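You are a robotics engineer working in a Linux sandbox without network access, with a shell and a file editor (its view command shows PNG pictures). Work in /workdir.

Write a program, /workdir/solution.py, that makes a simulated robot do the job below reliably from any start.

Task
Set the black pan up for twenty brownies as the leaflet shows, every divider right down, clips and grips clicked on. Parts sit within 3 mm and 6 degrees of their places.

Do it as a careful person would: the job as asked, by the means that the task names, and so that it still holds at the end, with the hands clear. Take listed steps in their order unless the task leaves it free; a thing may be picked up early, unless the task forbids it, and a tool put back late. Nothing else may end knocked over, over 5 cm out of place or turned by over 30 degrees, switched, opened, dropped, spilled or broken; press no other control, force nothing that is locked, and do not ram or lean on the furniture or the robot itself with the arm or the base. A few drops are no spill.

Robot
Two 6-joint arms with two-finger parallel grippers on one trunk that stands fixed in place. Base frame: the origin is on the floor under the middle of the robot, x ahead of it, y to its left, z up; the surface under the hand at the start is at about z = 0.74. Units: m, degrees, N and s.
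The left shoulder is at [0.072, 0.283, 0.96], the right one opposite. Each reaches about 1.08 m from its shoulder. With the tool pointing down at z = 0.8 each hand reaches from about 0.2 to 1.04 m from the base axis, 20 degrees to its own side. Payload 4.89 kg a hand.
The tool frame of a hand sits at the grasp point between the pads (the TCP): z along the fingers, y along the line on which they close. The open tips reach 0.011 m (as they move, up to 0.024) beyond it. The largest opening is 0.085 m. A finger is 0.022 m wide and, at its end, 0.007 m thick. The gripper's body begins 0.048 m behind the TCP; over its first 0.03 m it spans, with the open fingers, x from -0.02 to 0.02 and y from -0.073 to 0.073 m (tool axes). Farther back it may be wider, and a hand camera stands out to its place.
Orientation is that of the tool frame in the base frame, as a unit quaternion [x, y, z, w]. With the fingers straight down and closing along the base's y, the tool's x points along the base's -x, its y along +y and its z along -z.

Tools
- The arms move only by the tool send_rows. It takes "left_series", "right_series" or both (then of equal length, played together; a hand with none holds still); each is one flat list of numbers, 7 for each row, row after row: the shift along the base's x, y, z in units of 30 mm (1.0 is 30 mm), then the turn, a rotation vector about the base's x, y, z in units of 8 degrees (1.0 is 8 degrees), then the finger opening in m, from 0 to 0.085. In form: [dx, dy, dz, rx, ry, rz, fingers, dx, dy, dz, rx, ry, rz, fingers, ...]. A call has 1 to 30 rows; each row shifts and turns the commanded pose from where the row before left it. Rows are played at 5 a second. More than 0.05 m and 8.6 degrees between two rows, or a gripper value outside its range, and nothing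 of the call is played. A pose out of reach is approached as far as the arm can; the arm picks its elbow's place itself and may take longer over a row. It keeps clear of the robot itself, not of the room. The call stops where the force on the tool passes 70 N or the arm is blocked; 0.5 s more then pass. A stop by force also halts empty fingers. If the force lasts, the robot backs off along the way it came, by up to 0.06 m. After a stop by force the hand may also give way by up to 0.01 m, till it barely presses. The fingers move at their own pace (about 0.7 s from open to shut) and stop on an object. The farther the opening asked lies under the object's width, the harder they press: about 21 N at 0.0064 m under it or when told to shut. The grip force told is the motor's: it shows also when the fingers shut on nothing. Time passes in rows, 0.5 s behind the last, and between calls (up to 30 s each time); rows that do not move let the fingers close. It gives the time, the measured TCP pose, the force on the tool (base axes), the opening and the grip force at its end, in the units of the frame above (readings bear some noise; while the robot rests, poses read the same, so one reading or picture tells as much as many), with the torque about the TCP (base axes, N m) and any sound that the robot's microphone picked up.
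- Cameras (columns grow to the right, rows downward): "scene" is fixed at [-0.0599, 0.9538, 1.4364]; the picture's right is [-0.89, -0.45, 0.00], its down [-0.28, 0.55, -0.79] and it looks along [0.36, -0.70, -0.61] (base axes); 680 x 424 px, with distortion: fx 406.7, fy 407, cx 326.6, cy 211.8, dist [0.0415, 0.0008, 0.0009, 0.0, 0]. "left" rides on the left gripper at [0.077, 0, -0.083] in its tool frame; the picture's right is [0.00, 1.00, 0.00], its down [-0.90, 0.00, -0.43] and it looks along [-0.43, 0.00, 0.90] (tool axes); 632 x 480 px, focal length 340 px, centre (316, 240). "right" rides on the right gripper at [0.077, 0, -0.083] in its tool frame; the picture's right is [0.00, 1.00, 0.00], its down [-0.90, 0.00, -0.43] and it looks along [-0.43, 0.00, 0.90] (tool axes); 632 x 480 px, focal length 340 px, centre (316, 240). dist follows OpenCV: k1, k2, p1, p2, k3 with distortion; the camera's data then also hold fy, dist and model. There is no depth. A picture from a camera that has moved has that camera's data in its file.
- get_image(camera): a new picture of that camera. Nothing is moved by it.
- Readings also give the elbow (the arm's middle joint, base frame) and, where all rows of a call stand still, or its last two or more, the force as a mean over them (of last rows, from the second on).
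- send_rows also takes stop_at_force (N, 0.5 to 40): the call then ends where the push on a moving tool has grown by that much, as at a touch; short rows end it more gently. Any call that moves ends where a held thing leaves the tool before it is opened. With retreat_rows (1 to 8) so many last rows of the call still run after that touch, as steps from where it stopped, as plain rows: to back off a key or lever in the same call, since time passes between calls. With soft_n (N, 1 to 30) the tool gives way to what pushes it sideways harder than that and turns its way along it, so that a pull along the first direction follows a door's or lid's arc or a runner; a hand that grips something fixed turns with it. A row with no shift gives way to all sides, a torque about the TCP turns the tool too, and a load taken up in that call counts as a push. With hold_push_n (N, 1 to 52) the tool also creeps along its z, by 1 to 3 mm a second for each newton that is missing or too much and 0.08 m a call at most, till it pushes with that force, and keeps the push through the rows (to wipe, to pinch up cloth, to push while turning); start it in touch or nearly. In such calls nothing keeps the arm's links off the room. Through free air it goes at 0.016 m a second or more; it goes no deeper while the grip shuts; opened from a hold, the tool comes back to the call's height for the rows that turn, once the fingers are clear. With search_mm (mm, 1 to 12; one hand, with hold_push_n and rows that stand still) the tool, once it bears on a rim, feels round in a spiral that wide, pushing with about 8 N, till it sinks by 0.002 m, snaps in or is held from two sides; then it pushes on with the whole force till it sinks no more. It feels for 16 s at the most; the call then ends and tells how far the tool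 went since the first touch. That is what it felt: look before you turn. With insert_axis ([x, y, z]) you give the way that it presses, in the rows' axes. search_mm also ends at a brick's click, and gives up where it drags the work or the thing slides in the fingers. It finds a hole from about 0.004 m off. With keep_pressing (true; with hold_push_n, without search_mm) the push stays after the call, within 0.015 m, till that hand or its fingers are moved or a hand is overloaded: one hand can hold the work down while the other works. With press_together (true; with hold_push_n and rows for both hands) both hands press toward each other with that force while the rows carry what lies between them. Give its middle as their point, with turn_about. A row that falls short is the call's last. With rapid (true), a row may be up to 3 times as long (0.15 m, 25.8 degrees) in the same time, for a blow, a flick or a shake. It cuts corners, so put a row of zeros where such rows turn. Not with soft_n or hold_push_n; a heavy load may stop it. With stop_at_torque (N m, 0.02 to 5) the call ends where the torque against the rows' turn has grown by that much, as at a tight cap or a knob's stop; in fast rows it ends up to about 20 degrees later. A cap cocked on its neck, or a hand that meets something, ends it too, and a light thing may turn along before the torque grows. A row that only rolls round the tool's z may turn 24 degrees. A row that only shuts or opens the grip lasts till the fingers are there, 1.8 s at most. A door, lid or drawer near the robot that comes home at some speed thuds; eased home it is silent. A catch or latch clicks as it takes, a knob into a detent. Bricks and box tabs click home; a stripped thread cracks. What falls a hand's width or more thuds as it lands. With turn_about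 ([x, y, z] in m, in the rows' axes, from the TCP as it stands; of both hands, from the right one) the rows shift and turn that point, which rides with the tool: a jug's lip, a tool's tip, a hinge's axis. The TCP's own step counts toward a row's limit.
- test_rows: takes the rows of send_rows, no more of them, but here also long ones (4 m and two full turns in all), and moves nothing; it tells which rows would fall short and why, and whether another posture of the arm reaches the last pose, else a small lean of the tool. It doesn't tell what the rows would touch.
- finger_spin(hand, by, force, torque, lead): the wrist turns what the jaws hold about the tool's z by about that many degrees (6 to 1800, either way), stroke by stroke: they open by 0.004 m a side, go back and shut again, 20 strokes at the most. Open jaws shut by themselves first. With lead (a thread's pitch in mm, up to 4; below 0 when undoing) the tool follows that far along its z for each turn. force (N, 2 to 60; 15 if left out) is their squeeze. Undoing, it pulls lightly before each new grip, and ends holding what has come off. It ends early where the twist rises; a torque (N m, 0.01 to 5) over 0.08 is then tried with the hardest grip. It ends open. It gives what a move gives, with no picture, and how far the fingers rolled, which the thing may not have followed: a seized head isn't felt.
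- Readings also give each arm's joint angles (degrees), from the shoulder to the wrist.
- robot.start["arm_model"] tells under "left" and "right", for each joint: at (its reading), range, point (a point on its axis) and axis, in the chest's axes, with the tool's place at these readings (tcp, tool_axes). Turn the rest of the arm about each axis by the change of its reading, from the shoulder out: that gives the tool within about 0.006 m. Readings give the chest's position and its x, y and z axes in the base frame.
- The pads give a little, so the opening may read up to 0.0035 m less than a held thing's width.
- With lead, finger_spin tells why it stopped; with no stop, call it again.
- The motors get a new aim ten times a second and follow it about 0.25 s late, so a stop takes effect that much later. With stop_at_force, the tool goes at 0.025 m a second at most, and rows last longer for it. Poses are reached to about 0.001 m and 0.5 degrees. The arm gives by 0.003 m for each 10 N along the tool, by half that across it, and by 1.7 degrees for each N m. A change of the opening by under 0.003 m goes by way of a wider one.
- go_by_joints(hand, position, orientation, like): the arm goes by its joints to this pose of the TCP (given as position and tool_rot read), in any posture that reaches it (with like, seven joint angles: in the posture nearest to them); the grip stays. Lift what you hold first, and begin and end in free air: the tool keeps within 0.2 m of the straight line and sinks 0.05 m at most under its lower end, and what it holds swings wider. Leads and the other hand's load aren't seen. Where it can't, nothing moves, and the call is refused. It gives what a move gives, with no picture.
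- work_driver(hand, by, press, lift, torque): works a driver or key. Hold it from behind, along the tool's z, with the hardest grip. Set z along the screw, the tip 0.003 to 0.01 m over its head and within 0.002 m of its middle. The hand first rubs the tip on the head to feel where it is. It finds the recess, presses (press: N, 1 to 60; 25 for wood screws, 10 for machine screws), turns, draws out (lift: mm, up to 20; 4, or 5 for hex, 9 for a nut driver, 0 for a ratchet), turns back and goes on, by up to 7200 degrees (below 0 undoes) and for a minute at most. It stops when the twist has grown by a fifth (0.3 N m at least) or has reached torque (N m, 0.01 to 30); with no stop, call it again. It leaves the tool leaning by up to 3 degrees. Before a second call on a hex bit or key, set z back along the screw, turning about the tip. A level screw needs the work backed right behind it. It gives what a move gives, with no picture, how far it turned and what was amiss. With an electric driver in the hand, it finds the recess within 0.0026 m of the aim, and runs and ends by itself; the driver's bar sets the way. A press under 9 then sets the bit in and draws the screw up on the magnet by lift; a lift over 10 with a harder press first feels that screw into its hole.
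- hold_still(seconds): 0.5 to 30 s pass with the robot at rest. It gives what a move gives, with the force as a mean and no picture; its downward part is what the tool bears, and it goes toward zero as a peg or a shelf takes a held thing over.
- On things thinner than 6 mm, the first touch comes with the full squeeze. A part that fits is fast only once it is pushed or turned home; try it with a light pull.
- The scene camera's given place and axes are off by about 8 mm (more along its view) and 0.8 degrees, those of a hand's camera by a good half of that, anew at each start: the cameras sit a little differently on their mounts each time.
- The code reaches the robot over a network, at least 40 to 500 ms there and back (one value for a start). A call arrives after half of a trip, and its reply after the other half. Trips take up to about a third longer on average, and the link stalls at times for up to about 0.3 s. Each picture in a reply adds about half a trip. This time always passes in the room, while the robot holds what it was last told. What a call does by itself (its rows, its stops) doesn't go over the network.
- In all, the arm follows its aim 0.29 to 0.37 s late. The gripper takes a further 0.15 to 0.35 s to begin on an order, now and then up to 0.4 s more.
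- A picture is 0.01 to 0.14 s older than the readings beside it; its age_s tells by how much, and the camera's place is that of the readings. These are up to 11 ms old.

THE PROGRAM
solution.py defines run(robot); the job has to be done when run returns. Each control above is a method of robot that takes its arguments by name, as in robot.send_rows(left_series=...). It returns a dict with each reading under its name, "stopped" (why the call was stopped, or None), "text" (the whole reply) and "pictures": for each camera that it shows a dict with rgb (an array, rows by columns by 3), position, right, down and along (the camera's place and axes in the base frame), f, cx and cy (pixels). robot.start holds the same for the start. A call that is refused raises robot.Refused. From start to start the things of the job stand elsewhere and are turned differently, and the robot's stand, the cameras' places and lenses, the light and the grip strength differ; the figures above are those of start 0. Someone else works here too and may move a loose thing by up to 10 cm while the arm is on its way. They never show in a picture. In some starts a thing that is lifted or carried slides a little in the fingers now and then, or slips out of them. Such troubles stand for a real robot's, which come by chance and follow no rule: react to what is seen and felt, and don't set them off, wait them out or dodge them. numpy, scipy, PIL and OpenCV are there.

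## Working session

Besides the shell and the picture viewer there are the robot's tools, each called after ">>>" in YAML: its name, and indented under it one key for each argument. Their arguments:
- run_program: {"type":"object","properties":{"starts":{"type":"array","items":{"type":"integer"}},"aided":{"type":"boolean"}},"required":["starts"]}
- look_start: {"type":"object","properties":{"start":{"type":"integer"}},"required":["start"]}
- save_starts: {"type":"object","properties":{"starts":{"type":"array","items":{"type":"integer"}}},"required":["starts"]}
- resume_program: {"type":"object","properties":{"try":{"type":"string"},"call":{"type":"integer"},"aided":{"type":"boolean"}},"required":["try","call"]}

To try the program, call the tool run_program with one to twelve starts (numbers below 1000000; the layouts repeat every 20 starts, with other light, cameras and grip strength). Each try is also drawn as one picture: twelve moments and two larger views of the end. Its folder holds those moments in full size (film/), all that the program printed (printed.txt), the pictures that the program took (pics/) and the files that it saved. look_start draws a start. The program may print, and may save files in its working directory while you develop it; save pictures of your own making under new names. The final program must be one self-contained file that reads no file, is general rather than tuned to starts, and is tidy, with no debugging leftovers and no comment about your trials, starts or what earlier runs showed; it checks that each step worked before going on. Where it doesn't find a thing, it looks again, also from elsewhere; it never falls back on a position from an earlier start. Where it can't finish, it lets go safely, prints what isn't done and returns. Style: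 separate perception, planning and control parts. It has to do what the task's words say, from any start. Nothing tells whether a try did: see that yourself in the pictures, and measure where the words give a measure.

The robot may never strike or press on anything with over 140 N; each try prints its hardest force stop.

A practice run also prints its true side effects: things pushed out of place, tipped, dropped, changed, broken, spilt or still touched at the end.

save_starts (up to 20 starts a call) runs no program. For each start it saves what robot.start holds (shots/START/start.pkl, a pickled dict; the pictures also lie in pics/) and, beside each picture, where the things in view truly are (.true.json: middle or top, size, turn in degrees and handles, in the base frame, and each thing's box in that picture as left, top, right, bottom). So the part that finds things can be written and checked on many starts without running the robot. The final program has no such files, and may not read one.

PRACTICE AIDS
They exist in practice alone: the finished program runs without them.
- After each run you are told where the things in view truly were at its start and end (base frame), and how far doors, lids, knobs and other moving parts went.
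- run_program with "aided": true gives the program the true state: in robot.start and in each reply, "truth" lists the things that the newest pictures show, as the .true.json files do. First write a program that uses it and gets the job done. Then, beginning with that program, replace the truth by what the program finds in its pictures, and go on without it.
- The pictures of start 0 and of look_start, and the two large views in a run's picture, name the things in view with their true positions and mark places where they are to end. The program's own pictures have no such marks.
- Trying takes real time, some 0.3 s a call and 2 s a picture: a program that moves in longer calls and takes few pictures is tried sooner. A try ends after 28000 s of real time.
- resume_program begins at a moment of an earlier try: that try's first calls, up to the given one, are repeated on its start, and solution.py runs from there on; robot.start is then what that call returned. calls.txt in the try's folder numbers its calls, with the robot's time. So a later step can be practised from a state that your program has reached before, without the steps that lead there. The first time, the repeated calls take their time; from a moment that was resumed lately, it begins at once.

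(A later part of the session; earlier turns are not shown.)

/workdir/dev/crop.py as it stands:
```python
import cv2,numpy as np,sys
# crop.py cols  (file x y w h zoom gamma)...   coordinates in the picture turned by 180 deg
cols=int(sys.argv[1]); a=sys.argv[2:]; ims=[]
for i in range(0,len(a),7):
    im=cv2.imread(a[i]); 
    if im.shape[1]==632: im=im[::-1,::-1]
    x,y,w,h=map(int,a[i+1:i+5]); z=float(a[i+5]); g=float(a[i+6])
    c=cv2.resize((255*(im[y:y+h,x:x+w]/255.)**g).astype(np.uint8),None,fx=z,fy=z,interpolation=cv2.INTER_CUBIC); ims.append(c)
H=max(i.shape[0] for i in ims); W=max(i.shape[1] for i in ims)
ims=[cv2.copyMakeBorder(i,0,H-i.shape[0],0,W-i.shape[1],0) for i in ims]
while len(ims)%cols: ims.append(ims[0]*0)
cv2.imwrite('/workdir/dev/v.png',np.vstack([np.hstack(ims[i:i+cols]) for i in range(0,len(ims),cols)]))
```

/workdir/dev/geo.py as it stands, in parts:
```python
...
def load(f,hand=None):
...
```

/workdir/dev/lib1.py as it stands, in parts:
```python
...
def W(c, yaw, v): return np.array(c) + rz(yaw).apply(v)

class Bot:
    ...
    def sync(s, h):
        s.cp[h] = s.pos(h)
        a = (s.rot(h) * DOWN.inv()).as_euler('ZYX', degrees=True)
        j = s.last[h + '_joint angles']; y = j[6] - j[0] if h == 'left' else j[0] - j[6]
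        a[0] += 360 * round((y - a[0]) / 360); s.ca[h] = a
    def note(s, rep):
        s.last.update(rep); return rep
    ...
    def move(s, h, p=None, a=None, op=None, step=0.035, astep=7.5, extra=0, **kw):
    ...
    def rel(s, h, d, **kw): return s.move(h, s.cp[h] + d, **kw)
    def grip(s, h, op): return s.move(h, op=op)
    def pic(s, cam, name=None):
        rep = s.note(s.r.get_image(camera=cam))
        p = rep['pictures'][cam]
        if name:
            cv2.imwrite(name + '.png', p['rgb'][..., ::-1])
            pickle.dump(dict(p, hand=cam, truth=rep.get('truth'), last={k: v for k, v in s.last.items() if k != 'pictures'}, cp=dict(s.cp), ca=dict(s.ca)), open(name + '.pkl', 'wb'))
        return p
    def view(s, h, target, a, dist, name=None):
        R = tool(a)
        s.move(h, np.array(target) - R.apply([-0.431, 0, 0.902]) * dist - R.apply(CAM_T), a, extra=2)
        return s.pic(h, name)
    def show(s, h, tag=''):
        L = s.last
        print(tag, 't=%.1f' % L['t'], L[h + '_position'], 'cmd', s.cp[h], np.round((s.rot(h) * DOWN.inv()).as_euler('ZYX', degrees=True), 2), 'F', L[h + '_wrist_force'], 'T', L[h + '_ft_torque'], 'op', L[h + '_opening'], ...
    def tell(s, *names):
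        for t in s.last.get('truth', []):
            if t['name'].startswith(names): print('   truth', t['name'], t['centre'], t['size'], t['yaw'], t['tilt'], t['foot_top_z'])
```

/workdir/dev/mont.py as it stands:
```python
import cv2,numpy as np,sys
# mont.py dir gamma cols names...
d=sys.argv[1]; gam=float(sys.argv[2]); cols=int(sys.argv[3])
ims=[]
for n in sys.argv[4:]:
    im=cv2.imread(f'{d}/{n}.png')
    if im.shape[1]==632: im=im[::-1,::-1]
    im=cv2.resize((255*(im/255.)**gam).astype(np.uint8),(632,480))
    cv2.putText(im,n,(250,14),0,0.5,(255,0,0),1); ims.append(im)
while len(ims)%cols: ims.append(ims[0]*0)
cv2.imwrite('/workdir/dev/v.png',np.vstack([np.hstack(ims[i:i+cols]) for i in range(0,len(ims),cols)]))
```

View /workdir/dev/v1.png

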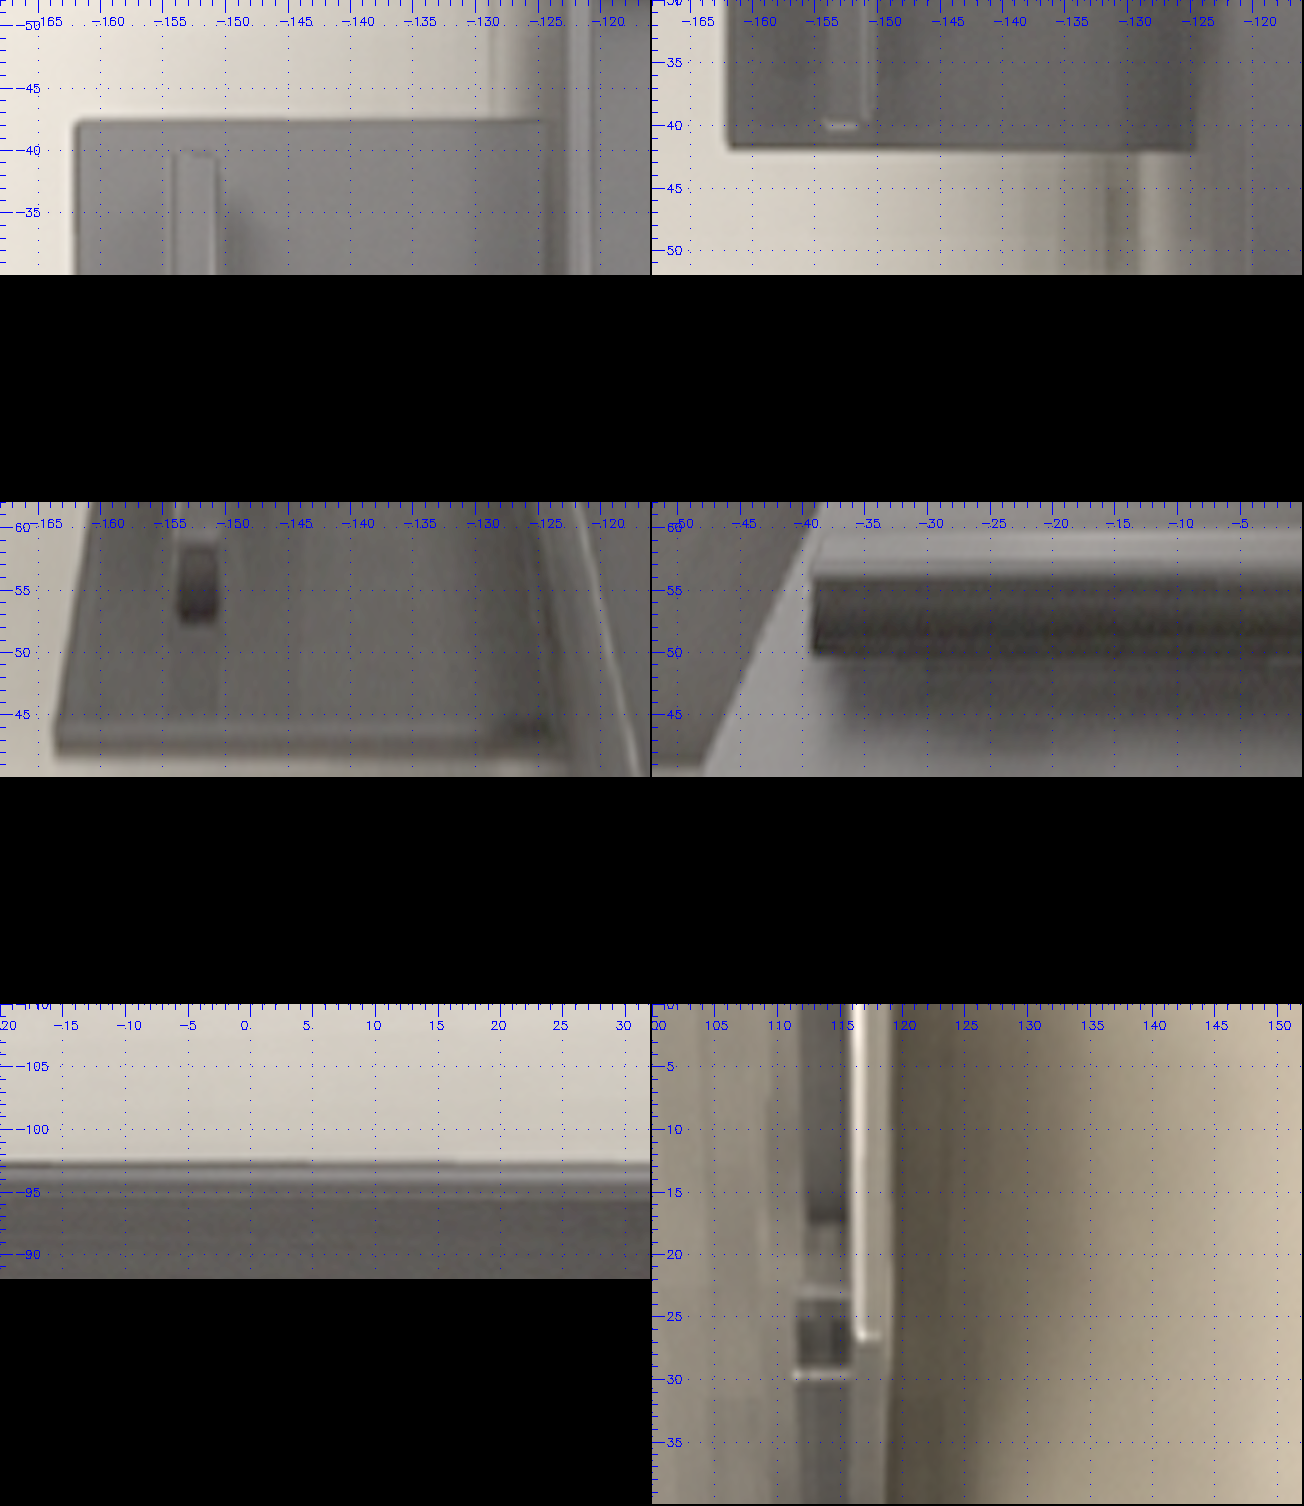

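View /workdir/dev/v.png

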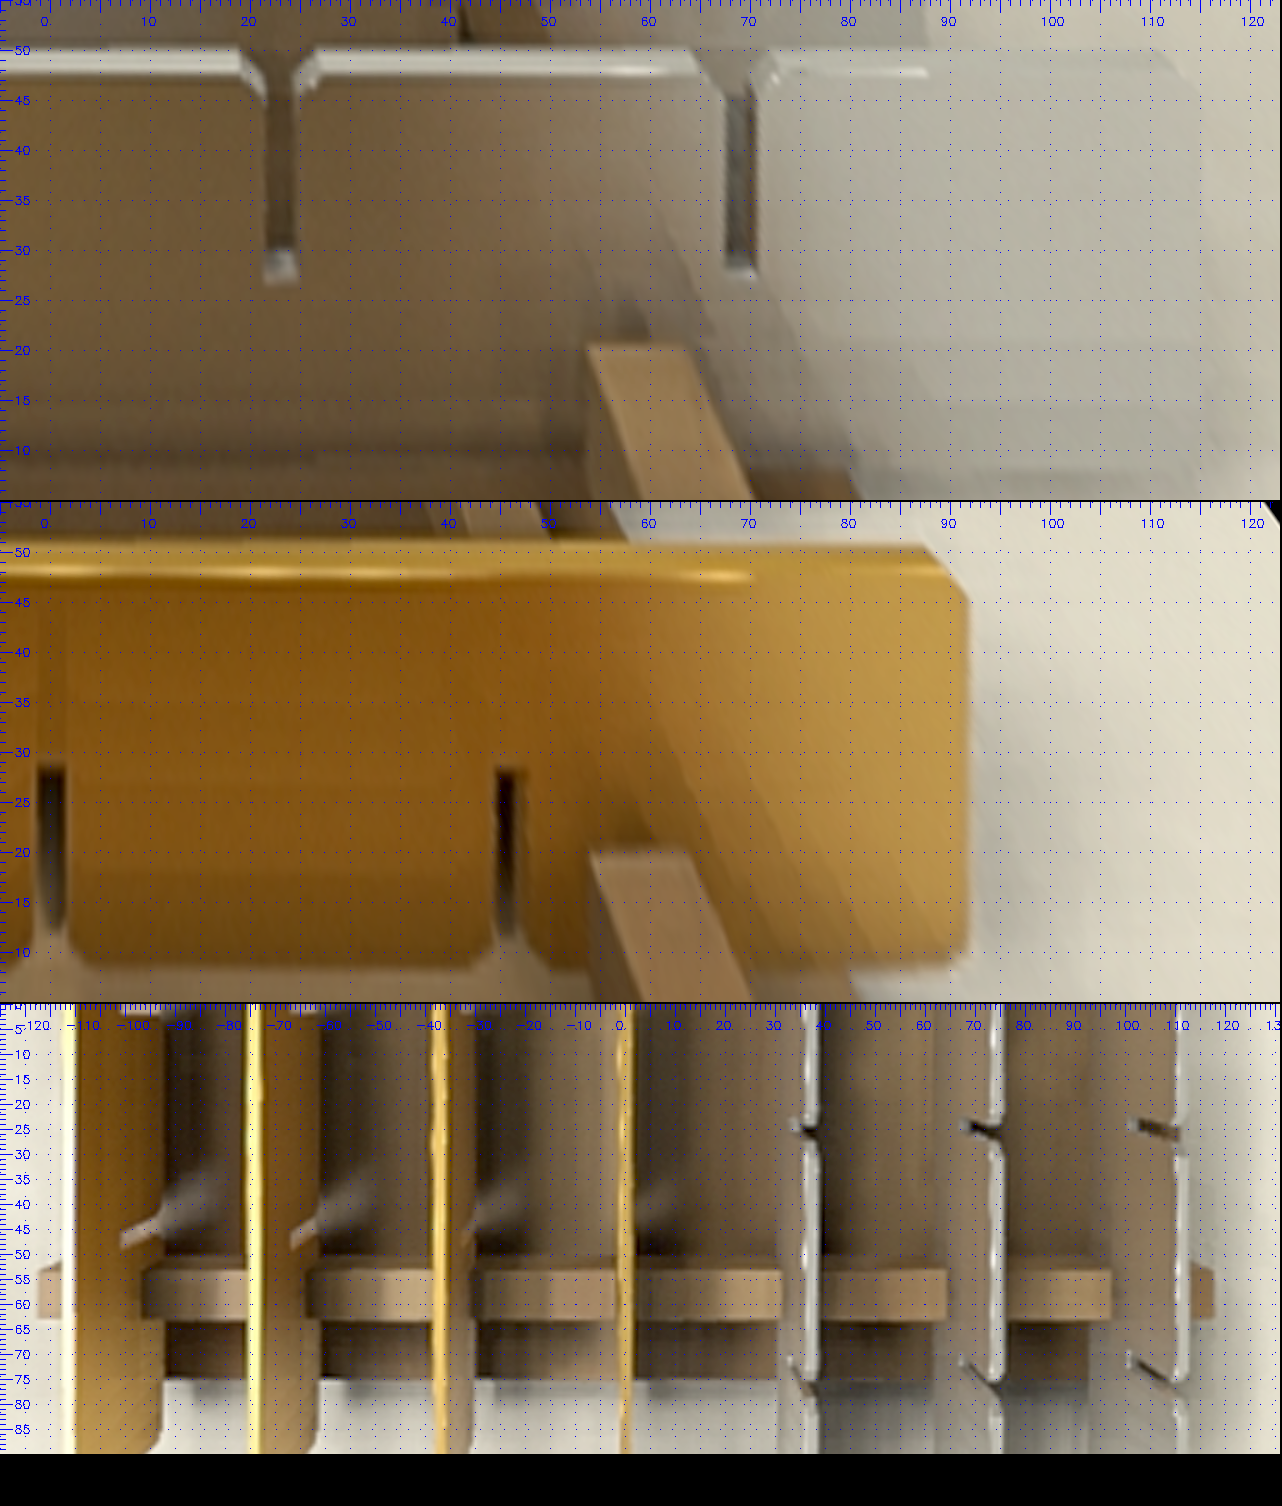

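```bash
cd /workdir; cat > dev/e6.py <<'E'
def run(robot):
    b = Bot(robot)
    ins, iy = [0.4195, 0.58415, 0.74], 30.78
    pan, py = [0.4808, 0.1256, 0.74], -94.14
    h = 'left'
    b.move('right', [0.45, -0.25, 1.0], [90, 0, 0])
    g = W(ins, iy, [0.118, 0, 0.079])
    b.move(h, g + [0, 0, 0.08], [iy - 90, 0, 0], op=0.03)
    b.move(h, g + [0, 0, 0.03], step=0.01); b.pic(h, 'a_hover')
    b.move(h, g, step=0.004, stop_at_force=8); b.show(h, 'at tab')
    b.note(robot.hold_still(seconds=1)); b.show(h, 'tare')
    b.grip(h, 0); b.show(h, 'shut'); b.pic(h, 'b_shut'); b.tell('lift')
    b.rel(h, [0, 0, 0.03], step=0.005); b.show(h, 'up30'); b.pic(h, 'c_up'); b.tell('lift')
    b.rel(h, [0, 0, 0.07], step=0.015)
    b.note(robot.hold_still(seconds=1)); b.show(h, 'up100'); b.pic(h, 'd_up'); b.tell('lift')
    t = W(pan, py, [-0.118, 0, 0.179])
    b.move(h, t, [py + 90, 0, 0], step=0.025, extra=2)
    b.note(robot.hold_still(seconds=1)); b.show(h, 'over'); b.pic(h, 'e_over'); b.tell('lift', 'squ')
    b.view('right', W(pan, py, [0.05, 0, 0.08]), [90 - 4, -20, 0], 0.28, 'f_side'); b.tell('lift', 'squ')
E
cat dev/lib1.py dev/e6.py > solution.py
```

```text
(no output)
```

>>> run_program:
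  starts: [0]
  aided: true

```text
start 0: the program ran to its end; ended at 29 s after 18 calls; force stops 0; side effects: dp lifter is still touched; picture: runs/007_start0/film.png
truly, at the start (base frame, m): square-cornered baking pan middle [0.481, 0.126, 0.768], turned -94.0 degrees; lifting insert middle [0.419, 0.584, 0.78], turned 31.0 degrees; long divider middle [0.437, -0.198, 0.768], turned -77.0 degrees; long divider middle [0.469, -0.19, 0.768], turned -77.0 degrees; long divider middle [0.501, -0.183, 0.768], turned -77.0 degrees; short divider middle [0.309, -0.229, 0.768], turned -77.0 degrees; short divider middle [0.341, -0.221, 0.768], turned -77.0 degrees; short divider middle [0.373, -0.213, 0.768], turned -77.0 degrees; short divider middle [0.405, -0.206, 0.768], turned -77.0 degrees; rim clip middle [0.288, 0.225, 0.748], turned -68.0 degrees; handle grip middle [0.318, 0.314, 0.749], turned 180.0 degrees; rim clip middle [0.316, 0.146, 0.748], turned -156.0 degrees; handle grip middle [0.307, -0.037, 0.749], turned -134.0 degrees; leaflet middle [0.736, 0.079, 0.873], turned -92.0 degrees; strip holder middle [0.405, -0.206, 0.751], turned -77.0 degrees
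truly, at the end (base frame, m): square-cornered baking pan middle [0.481, 0.126, 0.768], turned -94.0 degrees; lifting insert middle [0.481, 0.129, 0.877], turned 86.0 degrees; long divider middle [0.437, -0.198, 0.768], turned -77.0 degrees; long divider middle [0.469, -0.19, 0.768], turned -77.0 degrees; long divider middle [0.501, -0.183, 0.768], turned -77.0 degrees; short divider middle [0.309, -0.229, 0.768], turned -77.0 degrees; short divider middle [0.341, -0.221, 0.768], turned -77.0 degrees; short divider middle [0.373, -0.213, 0.768], turned -77.0 degrees; short divider middle [0.405, -0.206, 0.768], turned -77.0 degrees; rim clip middle [0.288, 0.225, 0.748], turned -68.0 degrees; handle grip middle [0.318, 0.314, 0.749], turned 180.0 degrees; rim clip middle [0.316, 0.146, 0.748], turned -156.0 degrees; handle grip middle [0.307, -0.037, 0.749], turned -134.0 degrees; strip holder middle [0.405, -0.206, 0.751], turned -77.0 degrees; leaflet middle [0.736, 0.079, 0.873], turned -92.0 degrees
at tab t=10.4 [0.5203, 0.6452, 0.8185] cmd [0.5209 0.6445 0.819 ] [-59.23  -0.21  -0.14] F [0.3, 0.4, 0.3] T [0.01, -0.01, 0.0] op 0.0304 0.0 None []
tare t=12.0 [0.5203, 0.6452, 0.8186] cmd [0.5209 0.6445 0.819 ] [-59.23  -0.11  -0.2 ] F [-0.5, -0.1, 0.0] T [0.02, -0.03, -0.01] op 0.0304 0.0 None []
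shut t=13.5 [0.5203, 0.6452, 0.8186] cmd [0.5209 0.6445 0.819 ] [-59.23  -0.11  -0.2 ] F [0.1, -0.7, 0.6] T [-0.1, -0.09, -0.07] op 0.0029 17.1 None []
   truth lifting insert [0.42, 0.584, 0.78] [0.238, 0.186, 0.08] 31.0 0 [0.74, 0.82]
up30 t=15.8 [0.5221, 0.6461, 0.8489] cmd [0.5209 0.6445 0.849 ] [-59.23  -0.16  -0.04] F [-0.7, -0.4, -3.0] T [0.17, -0.3, 0.0] op 0.0029 16.9 None []
   truth lifting insert [0.422, 0.585, 0.808] [0.238, 0.186, 0.08] 31.0 1 [0.765, 0.85]
up100 t=19.3 [0.5216, 0.6433, 0.919] cmd [0.5209 0.6445 0.919 ] [-59.23  -0.16  -0.04] F [-0.5, 0.0, -2.2] T [0.24, -0.31, -0.03] op 0.0029 16.9 None []
   truth lifting insert [0.421, 0.583, 0.878] [0.238, 0.186, 0.08] 31.0 1 [0.835, 0.92]
over t=26.0 [0.4892, 0.2458, 0.9178] cmd [0.4893 0.2433 0.919 ] [-4.24 -0.12 -0.11] F [-0.1, -0.5, -2.3] T [0.31, 0.01, 0.02] op 0.0029 16.6 None []
   truth square-cornered baking pan [0.481, 0.126, 0.768] [0.327, 0.195, 0.057] -94.0 0 [0.74, 0.797]
   truth lifting insert [0.481, 0.129, 0.877] [0.238, 0.186, 0.08] 86.0 1 [0.835, 0.919]
   truth square-cornered baking pan [0.481, 0.126, 0.768] [0.327, 0.195, 0.057] -94.0 0 [0.74, 0.797]
   truth lifting insert [0.481, 0.129, 0.877] [0.238, 0.186, 0.08] 86.0 1 [0.835, 0.919]
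```

```bash
cd /workdir; cat runs/007*/printed.txt | cut -c1-250; python3 dev/mont.py runs/007_start0 0.8 2 a_hover b_shut c_up d_up e_over f_side
```

```text
at tab t=10.4 [0.5203, 0.6452, 0.8185] cmd [0.5209 0.6445 0.819 ] [-59.23  -0.21  -0.14] F [0.3, 0.4, 0.3] T [0.01, -0.01, 0.0] op 0.0304 0.0 None []
tare t=12.0 [0.5203, 0.6452, 0.8186] cmd [0.5209 0.6445 0.819 ] [-59.23  -0.11  -0.2 ] F [-0.5, -0.1, 0.0] T [0.02, -0.03, -0.01] op 0.0304 0.0 None []
shut t=13.5 [0.5203, 0.6452, 0.8186] cmd [0.5209 0.6445 0.819 ] [-59.23  -0.11  -0.2 ] F [0.1, -0.7, 0.6] T [-0.1, -0.09, -0.07] op 0.0029 17.1 None []
   truth lifting insert [0.42, 0.584, 0.78] [0.238, 0.186, 0.08] 31.0 0 [0.74, 0.82]
up30 t=15.8 [0.5221, 0.6461, 0.8489] cmd [0.5209 0.6445 0.849 ] [-59.23  -0.16  -0.04] F [-0.7, -0.4, -3.0] T [0.17, -0.3, 0.0] op 0.0029 16.9 None []
   truth lifting insert [0.422, 0.585, 0.808] [0.238, 0.186, 0.08] 31.0 1 [0.765, 0.85]
up100 t=19.3 [0.5216, 0.6433, 0.919] cmd [0.5209 0.6445 0.919 ] [-59.23  -0.16  -0.04] F [-0.5, 0.0, -2.2] T [0.24, -0.31, -0.03] op 0.0029 16.9 None []
   truth lifting insert [0.421, 0.583, 0.878] [0.238, 0.186, 0.08] 31.0 1 [0.835, 0.92]
over t=26.0 [0.4892, 0.2458, 0.9178] cmd [0.4893 0.2433 0.919 ] [-4.24 -0.12 -0.11] F [-0.1, -0.5, -2.3] T [0.31, 0.01, 0.02] op 0.0029 16.6 None []
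   truth square-cornered baking pan [0.481, 0.126, 0.768] [0.327, 0.195, 0.057] -94.0 0 [0.74, 0.797]
   truth lifting insert [0.481, 0.129, 0.877] [0.238, 0.186, 0.08] 86.0 1 [0.835, 0.919]
   truth square-cornered baking pan [0.481, 0.126, 0.768] [0.327, 0.195, 0.057] -94.0 0 [0.74, 0.797]
   truth lifting insert [0.481, 0.129, 0.877] [0.238, 0.186, 0.08] 86.0 1 [0.835, 0.919]
```

View /workdir/dev/v.png

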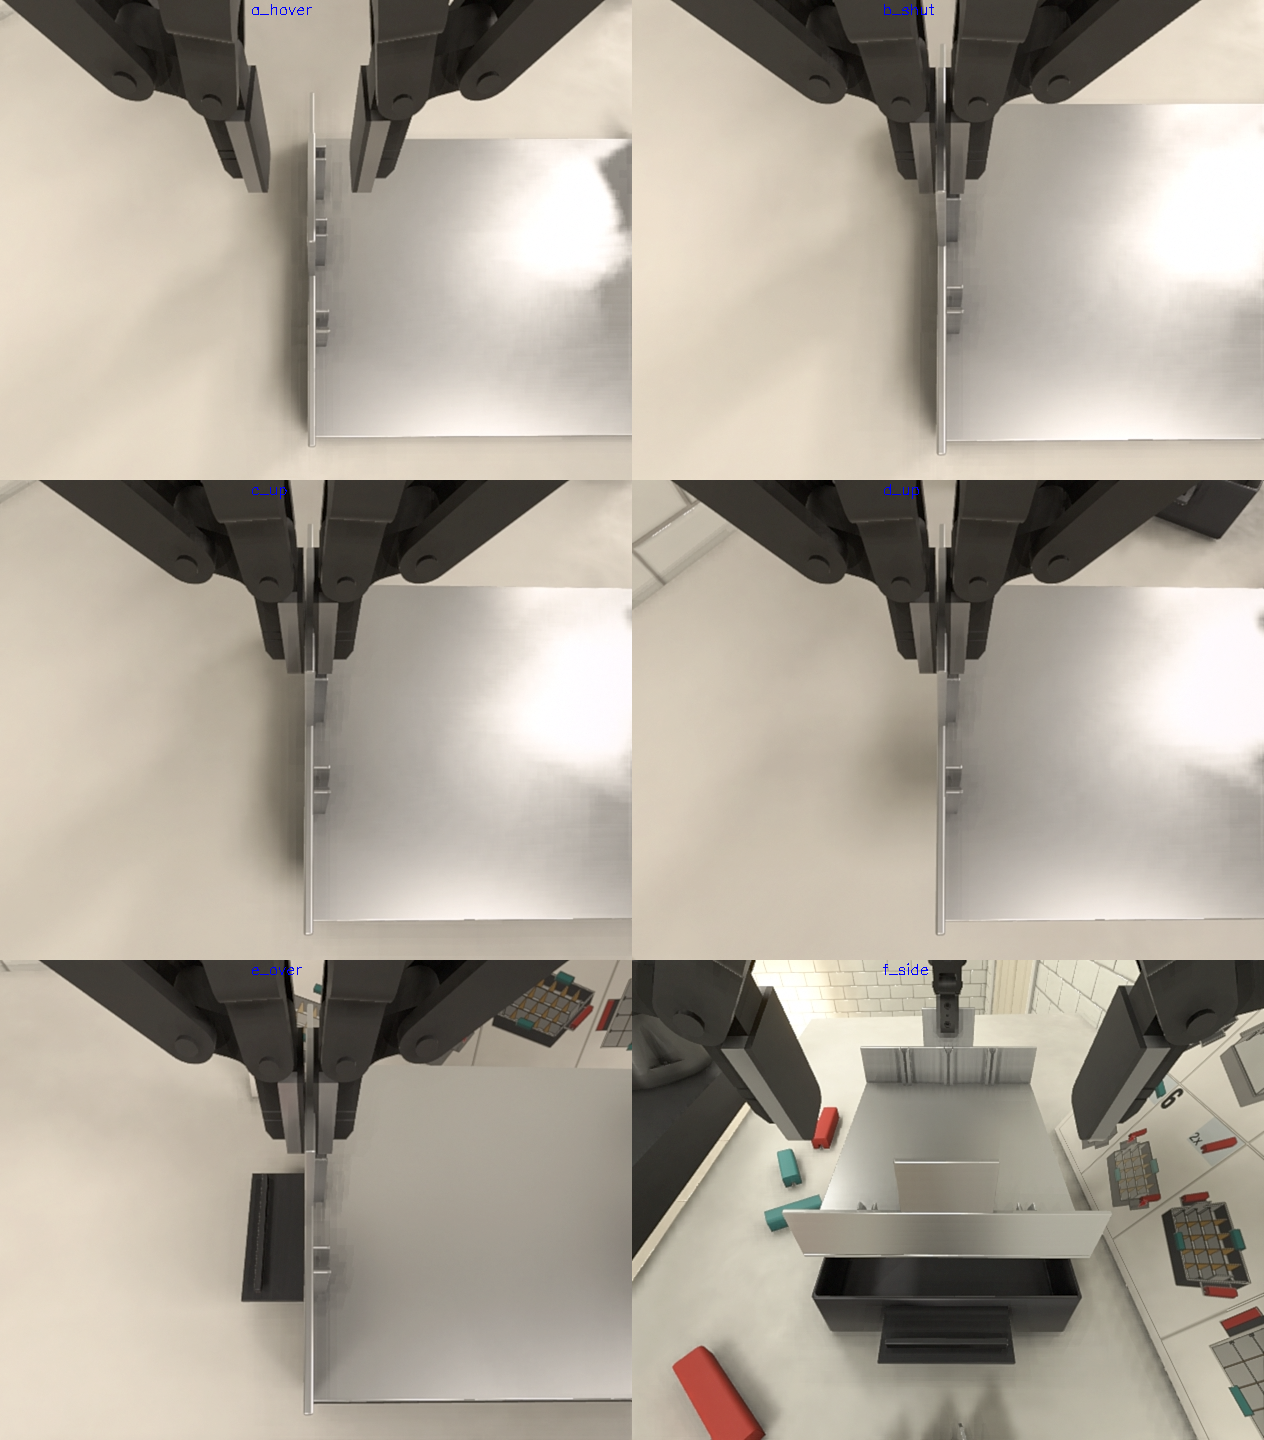

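```bash
cd /workdir; cat runs/007*/calls.txt | tail -4; cat >> dev/lib1.py <<'E'
    def fine(s, h, p, a=None, step=0.005, soft=30, **kw):
        s.sync(h)
        return s.move(h, p, a, step=step, soft_n=soft, **kw)
    def push(s, h, f, n=10, **kw):
        rep = s.note(s.r.send_rows(**{h + '_series': ([0.0] * 6 + [s.open[h]]) * n}, hold_push_n=f, **kw))
        s.sync(h); return rep
    def get(s, name, near):
        L = [t for t in s.last['truth'] if t['name'].startswith(name)]
        return min(L, key=lambda t: np.linalg.norm(np.array(t['centre'][:2]) - near[:2]))
E
cat > dev/e7.py <<'E'
def run(robot):
    b = Bot(robot); b.open['left'] = 0.0
    pan, py = np.array([0.4808, 0.1256, 0.74]), -94.14
    hol, hy = np.array([0.40497, -0.2056, 0.74]), -76.58
    h = 'left'
    t = W(pan, py, [-0.1177, 0, 0.079 + 0.062])
    b.move(h, t, [py + 90, 0, -1.1], step=0.01); b.show(h, 'low')
    b.fine(h, t, [py + 90, 0, -1.1]); b.show(h, 'fine'); b.pic(h, 'a_own'); b.pic('right', 'a_side'); b.tell('lift', 'squ')
    b.push(h, 5, 25); b.show(h, 'pushed'); b.pic(h, 'b_own'); b.pic('right', 'b_side'); b.tell('lift', 'squ')
    b.grip(h, 0.014); b.show(h, 'open')
    b.rel(h, [0, 0, 0.08], step=0.01)
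    b.view(h, W(pan, py, [0, 0, 0.03]), [py + 90, 25, 0], 0.27, 'c_top'); b.tell('lift', 'squ')
    b.view(h, W(pan, py, [0.0, 0, 0.06]), [py + 90, -20, 0], 0.33, 'c_obl')
    b.move(h, [0.4, 0.45, 1.0], [0, 0, 0])
    h = 'right'
    g = W(hol, hy, [0, 0.099, 0.048 - 0.020 + 0.024])
    b.move(h, g + [0, 0, 0.08], [hy + 180, 0, 0], op=0.02); b.pic(h, 'd_hover')
    b.move(h, g + [0, 0, 0.03], step=0.01); b.fine(h, g); b.show(h, 'at div'); b.pic(h, 'd_at')
    b.grip(h, 0); b.show(h, 'shut'); b.pic(h, 'd_shut')
    b.fine(h, g + [0, 0, 0.03]); b.show(h, 'up')
    b.rel(h, [0, 0, 0.08], step=0.02); b.note(robot.hold_still(seconds=2)); b.show(h, 'held'); b.pic(h, 'd_held'); b.tell('long')
    t = W(pan, py, [0, 0.046, 0.046 + 0.02 + 0.024 + 0.04])
    b.move(h, t + [0, 0, 0.03], [py + 180, 0, 0], step=0.03); b.move(h, t, step=0.01); b.pic(h, 'e_own'); b.tell('long', 'lift')
    b.view('left', W(pan, py, [0.0, 0, 0.07]), [py + 90 - 45, -15, 0], 0.3, 'e_side')
E
cat dev/lib1.py dev/e7.py > solution.py
```

```text
15 26.0 s hold_still
16 26.0 s get_image
17 28.7 s send_rows
18 28.7 s get_image
```

>>> resume_program:
  try: "007_start0"
  call: 18
  aided: true

```text
start 0: the program ran to its end; ended at 70 s after 30 calls; force stops 0; side effects: dp long2 is still touched; picture: runs/008_start0/film.png
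truly, at the start (base frame, m): square-cornered baking pan middle [0.481, 0.126, 0.768], turned -94.0 degrees; lifting insert middle [0.419, 0.584, 0.78], turned 31.0 degrees; long divider middle [0.437, -0.198, 0.768], turned -77.0 degrees; long divider middle [0.469, -0.19, 0.768], turned -77.0 degrees; long divider middle [0.501, -0.183, 0.768], turned -77.0 degrees; short divider middle [0.309, -0.229, 0.768], turned -77.0 degrees; short divider middle [0.341, -0.221, 0.768], turned -77.0 degrees; short divider middle [0.373, -0.213, 0.768], turned -77.0 degrees; short divider middle [0.405, -0.206, 0.768], turned -77.0 degrees; rim clip middle [0.288, 0.225, 0.748], turned -68.0 degrees; handle grip middle [0.318, 0.314, 0.749], turned 180.0 degrees; rim clip middle [0.316, 0.146, 0.748], turned -156.0 degrees; handle grip middle [0.307, -0.037, 0.749], turned -134.0 degrees; leaflet middle [0.736, 0.079, 0.873], turned -92.0 degrees; strip holder middle [0.405, -0.206, 0.751], turned -77.0 degrees
truly, at the end (base frame, m): square-cornered baking pan middle [0.481, 0.126, 0.768], turned -94.0 degrees; lifting insert middle [0.481, 0.125, 0.787], turned 86.0 degrees; long divider middle [0.437, -0.198, 0.768], turned -77.0 degrees; long divider middle [0.469, -0.19, 0.768], turned -77.0 degrees; long divider middle [0.526, 0.122, 0.845], turned -94.0 degrees; short divider middle [0.309, -0.229, 0.768], turned -77.0 degrees; short divider middle [0.341, -0.221, 0.768], turned -77.0 degrees; short divider middle [0.373, -0.213, 0.768], turned -77.0 degrees; short divider middle [0.405, -0.206, 0.768], turned -77.0 degrees; rim clip middle [0.288, 0.225, 0.748], turned -68.0 degrees; handle grip middle [0.318, 0.314, 0.749], turned 180.0 degrees; rim clip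 middle [0.316, 0.146, 0.748], turned -156.0 degrees; handle grip middle [0.307, -0.037, 0.749], turned -134.0 degrees; leaflet middle [0.736, 0.079, 0.873], turned -92.0 degrees; strip holder middle [0.405, -0.206, 0.751], turned -77.0 degrees
low t=29.7 [0.4876, 0.2409, 0.883] cmd [0.4893 0.243  0.881 ] [-3.9  -0.03 -0.8 ] F [0.1, -0.9, -2.1] T [0.35, -0.03, 0.02] op 0.003 17.1 None []
fine t=30.7 [0.4896, 0.2434, 0.8804] cmd [0.4893 0.243  0.881 ] [-4.36 -0.05 -1.37] F [0.4, 0.2, -2.8] T [0.34, 0.01, 0.01] op 0.003 16.8 None []
   truth square-cornered baking pan [0.481, 0.126, 0.768] [0.327, 0.195, 0.057] -94.0 0 [0.74, 0.797]
   truth lifting insert [0.482, 0.125, 0.842] [0.238, 0.186, 0.08] 86.0 0 [0.802, 0.883]
pushed t=36.7 [0.4887, 0.2422, 0.8377] cmd [0.4887 0.2422 0.8377] [-4.36 -0.05 -1.26] F [-0.8, -0.3, -3.2] T [0.35, -0.03, 0.02] op 0.003 17.6 None []
   truth square-cornered baking pan [0.481, 0.126, 0.768] [0.327, 0.195, 0.057] -94.0 0 [0.74, 0.797]
   truth lifting insert [0.481, 0.125, 0.799] [0.238, 0.186, 0.08] 86.0 0 [0.759, 0.84]
open t=38.4 [0.489, 0.2419, 0.838] cmd [0.4887 0.2422 0.8377] [-4.36 -0.05 -1.37] F [0.4, -0.4, -0.5] T [0.02, -0.01, 0.0] op 0.0141 0.0 None []
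   truth square-cornered baking pan [0.481, 0.126, 0.768] [0.327, 0.195, 0.057] -94.0 0 [0.74, 0.797]
   truth lifting insert [0.481, 0.125, 0.787] [0.238, 0.186, 0.08] 86.0 0 [0.747, 0.827]
at div t=54.1 [0.5019, -0.183, 0.7918] cmd [ 0.5013 -0.1826  0.792 ] [103.4   -0.07  -0.09] F [0.0, -0.1, 0.6] T [-0.01, -0.04, -0.01] op 0.0199 0.1 None []
shut t=55.7 [0.5017, -0.1828, 0.7919] cmd [ 0.5013 -0.1826  0.792 ] [103.4   -0.09   0.07] F [0.3, -0.3, -0.1] T [0.0, 0.0, -0.03] op 0.0022 15.0 None []
up t=58.0 [0.5013, -0.183, 0.8221] cmd [ 0.5013 -0.1826  0.822 ] [103.4   -0.09   0.07] F [0.0, 0.9, -0.9] T [-0.03, 0.02, -0.05] op 0.0022 14.9 None []
held t=62.1 [0.5017, -0.1835, 0.9024] cmd [ 0.5013 -0.1826  0.902 ] [103.4    0.14   0.18] F [0.5, -0.7, -0.7] T [0.03, -0.01, -0.01] op 0.0022 14.9 None []
   truth long divider [0.437, -0.198, 0.768] [0.23, 0.002, 0.04] -77.0 0 [0.748, 0.788]
   truth long divider [0.469, -0.19, 0.768] [0.23, 0.002, 0.04] -77.0 0 [0.748, 0.788]
   truth long divider [0.501, -0.183, 0.878] [0.23, 0.002, 0.04] -77.0 0 [0.858, 0.898]
   truth lifting insert [0.481, 0.125, 0.787] [0.238, 0.186, 0.08] 86.0 0 [0.747, 0.827]
   truth long divider [0.437, -0.198, 0.768] [0.23, 0.002, 0.04] -77.0 0 [0.748, 0.788]
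   truth long divider [0.469, -0.19, 0.768] [0.23, 0.002, 0.04] -77.0 0 [0.748, 0.788]
   truth long divider [0.526, 0.123, 0.845] [0.23, 0.002, 0.04] -94.0 1 [0.824, 0.866]
```

```bash
cd /workdir; cat runs/008*/printed.txt | cut -c1-420; python3 dev/mont.py runs/008* 0.8 3 a_own a_side b_side c_top c_obl d_hover d_held e_own e_side
```

```text
low t=29.7 [0.4876, 0.2409, 0.883] cmd [0.4893 0.243  0.881 ] [-3.9  -0.03 -0.8 ] F [0.1, -0.9, -2.1] T [0.35, -0.03, 0.02] op 0.003 17.1 None []
fine t=30.7 [0.4896, 0.2434, 0.8804] cmd [0.4893 0.243  0.881 ] [-4.36 -0.05 -1.37] F [0.4, 0.2, -2.8] T [0.34, 0.01, 0.01] op 0.003 16.8 None []
   truth square-cornered baking pan [0.481, 0.126, 0.768] [0.327, 0.195, 0.057] -94.0 0 [0.74, 0.797]
   truth lifting insert [0.482, 0.125, 0.842] [0.238, 0.186, 0.08] 86.0 0 [0.802, 0.883]
pushed t=36.7 [0.4887, 0.2422, 0.8377] cmd [0.4887 0.2422 0.8377] [-4.36 -0.05 -1.26] F [-0.8, -0.3, -3.2] T [0.35, -0.03, 0.02] op 0.003 17.6 None []
   truth square-cornered baking pan [0.481, 0.126, 0.768] [0.327, 0.195, 0.057] -94.0 0 [0.74, 0.797]
   truth lifting insert [0.481, 0.125, 0.799] [0.238, 0.186, 0.08] 86.0 0 [0.759, 0.84]
open t=38.4 [0.489, 0.2419, 0.838] cmd [0.4887 0.2422 0.8377] [-4.36 -0.05 -1.37] F [0.4, -0.4, -0.5] T [0.02, -0.01, 0.0] op 0.0141 0.0 None []
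   truth square-cornered baking pan [0.481, 0.126, 0.768] [0.327, 0.195, 0.057] -94.0 0 [0.74, 0.797]
   truth lifting insert [0.481, 0.125, 0.787] [0.238, 0.186, 0.08] 86.0 0 [0.747, 0.827]
at div t=54.1 [0.5019, -0.183, 0.7918] cmd [ 0.5013 -0.1826  0.792 ] [103.4   -0.07  -0.09] F [0.0, -0.1, 0.6] T [-0.01, -0.04, -0.01] op 0.0199 0.1 None []
shut t=55.7 [0.5017, -0.1828, 0.7919] cmd [ 0.5013 -0.1826  0.792 ] [103.4   -0.09   0.07] F [0.3, -0.3, -0.1] T [0.0, 0.0, -0.03] op 0.0022 15.0 None []
up t=58.0 [0.5013, -0.183, 0.8221] cmd [ 0.5013 -0.1826  0.822 ] [103.4   -0.09   0.07] F [0.0, 0.9, -0.9] T [-0.03, 0.02, -0.05] op 0.0022 14.9 None []
held t=62.1 [0.5017, -0.1835, 0.9024] cmd [ 0.5013 -0.1826  0.902 ] [103.4    0.14   0.18] F [0.5, -0.7, -0.7] T [0.03, -0.01, -0.01] op 0.0022 14.9 None []
   truth long divider [0.437, -0.198, 0.768] [0.23, 0.002, 0.04] -77.0 0 [0.748, 0.788]
   truth long divider [0.469, -0.19, 0.768] [0.23, 0.002, 0.04] -77.0 0 [0.748, 0.788]
   truth long divider [0.501, -0.183, 0.878] [0.23, 0.002, 0.04] -77.0 0 [0.858, 0.898]
   truth lifting insert [0.481, 0.125, 0.787] [0.238, 0.186, 0.08] 86.0 0 [0.747, 0.827]
   truth long divider [0.437, -0.198, 0.768] [0.23, 0.002, 0.04] -77.0 0 [0.748, 0.788]
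   truth long divider [0.469, -0.19, 0.768] [0.23, 0.002, 0.04] -77.0 0 [0.748, 0.788]
   truth long divider [0.526, 0.123, 0.845] [0.23, 0.002, 0.04] -94.0 1 [0.824, 0.866]
```

View /workdir/dev/v.png

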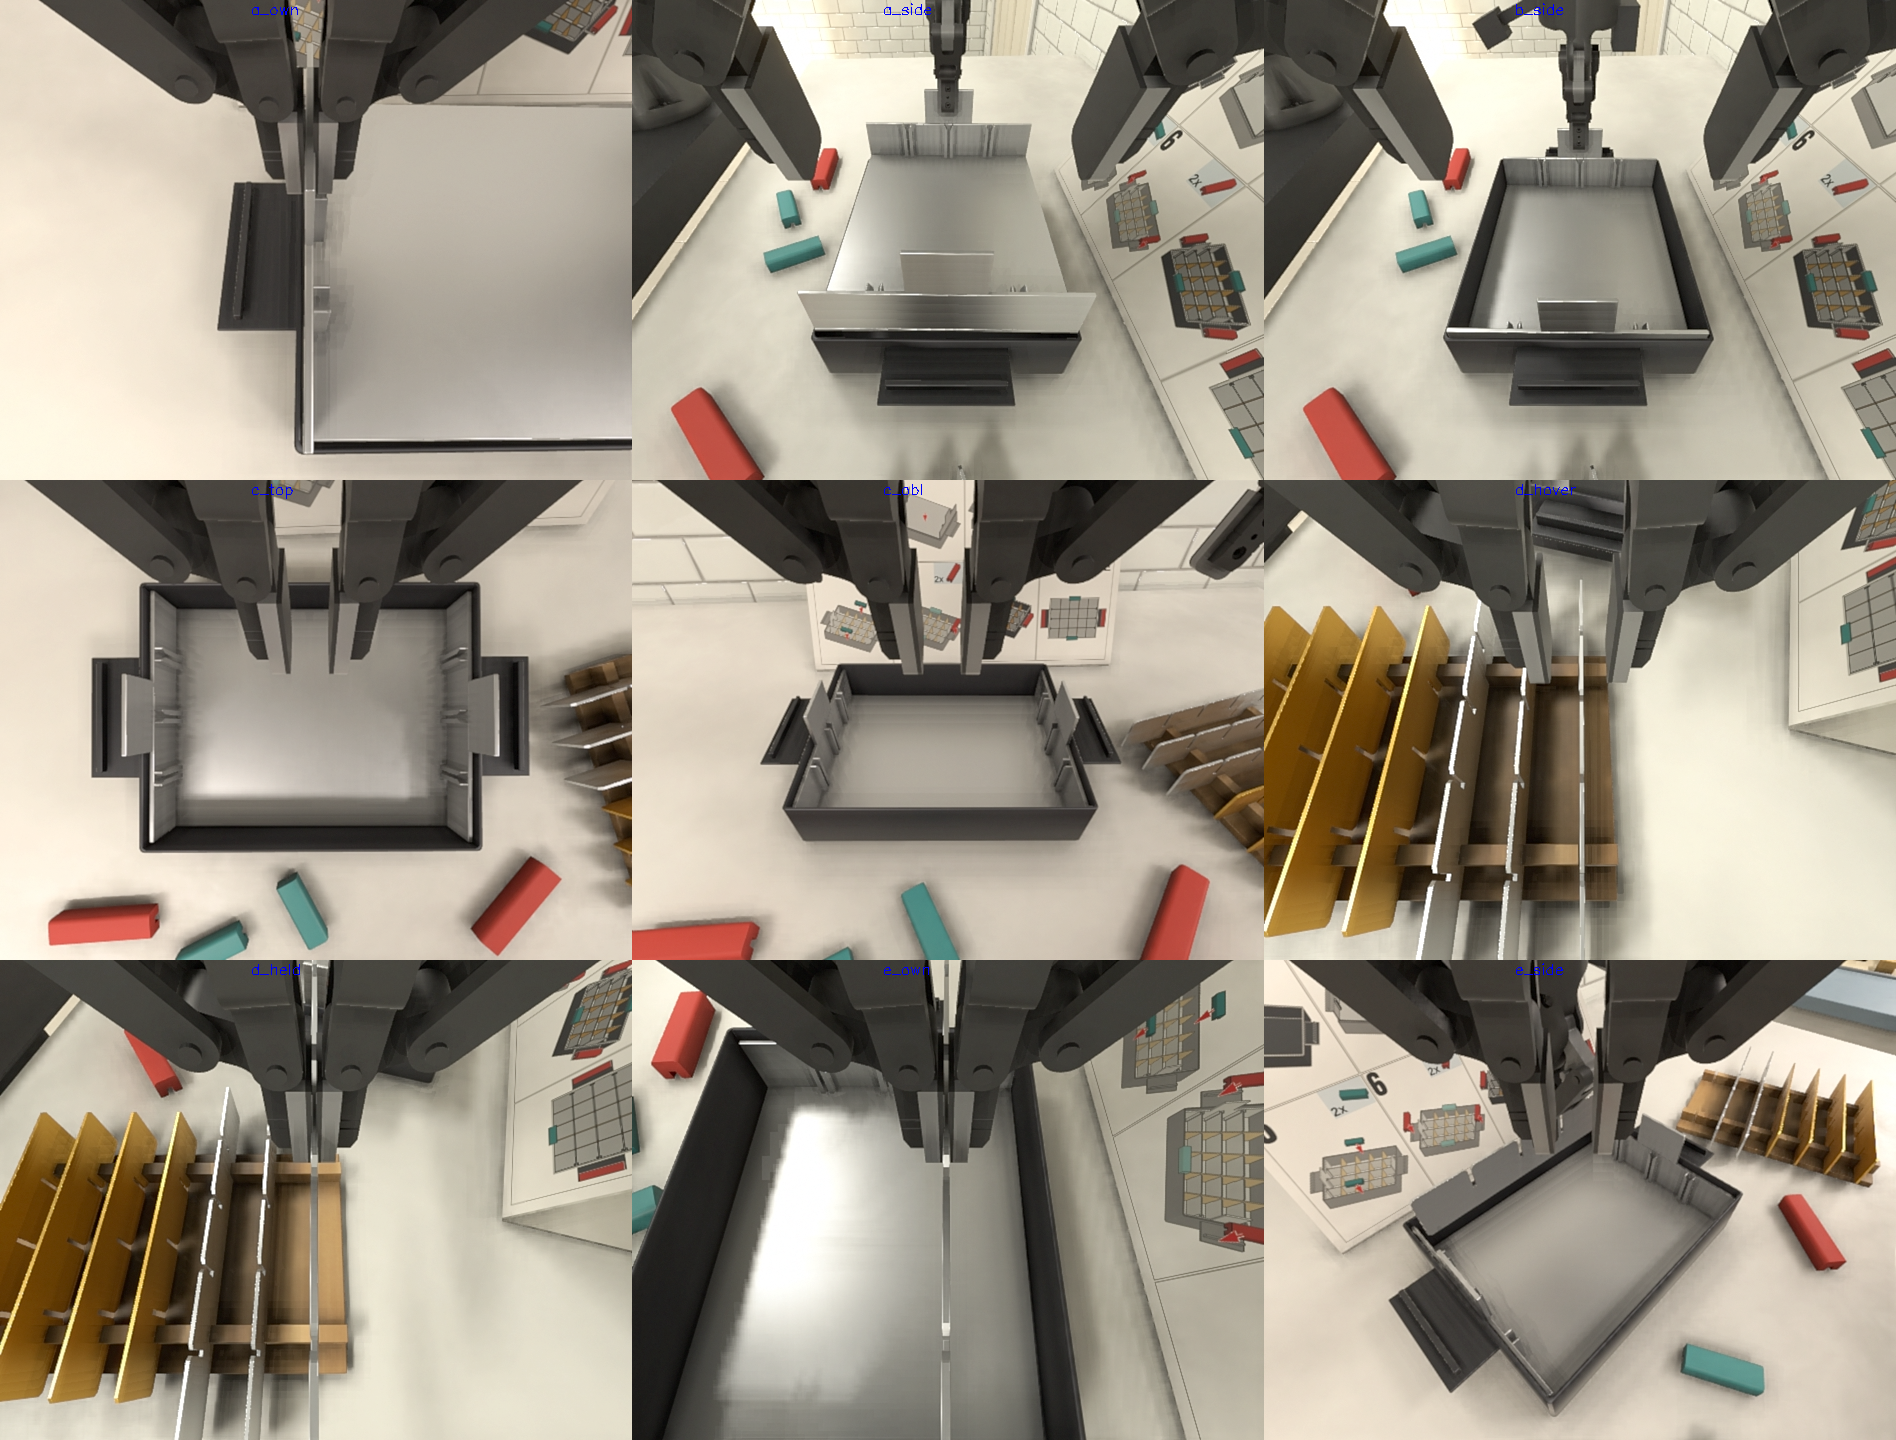

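```bash
cd /workdir; R=runs/008_start0; python3 dev/crop.py 4 $R/d_at.png 270 0 90 480 3 1 $R/d_shut.png 270 0 90 480 3 1 $R/d_held.png 270 0 90 480 3 1 $R/e_own.png 270 0 90 480 3 1; python3 -c "
import pickle
for n in ('d_held','e_own','e_side'):
    p=pickle.load(open('$R/'+n+'.pkl','rb')); print(p['last']['right_position'],p['last']['right_tool_rot'],p['last']['right_opening'],[t for t in p['truth'] if 'long' in t['name'] and t['centre'][2]>0.8])
"
```

```text
[0.5017, -0.1835, 0.9024] [0.785, -0.62, 0.0, 0.002] 0.0022 [{'name': 'long divider', 'centre': [0.501, -0.183, 0.878], 'size': [0.23, 0.002, 0.04], 'yaw': -77.0, 'tilt': 0, 'foot_top_z': [0.858, 0.898]}]
[0.5261, 0.1228, 0.8689] [-0.681, 0.732, -0.003, -0.003] 0.0022 [{'name': 'long divider', 'centre': [0.526, 0.123, 0.845], 'size': [0.23, 0.002, 0.04], 'yaw': -94.0, 'tilt': 1, 'foot_top_z': [0.824, 0.866]}]
[0.5262, 0.1227, 0.8691] [-0.681, 0.732, -0.003, -0.003] 0.0022 [{'name': 'long divider', 'centre': [0.526, 0.122, 0.845], 'size': [0.23, 0.002, 0.04], 'yaw': -94.0, 'tilt': 1, 'foot_top_z': [0.824, 0.866]}]
```

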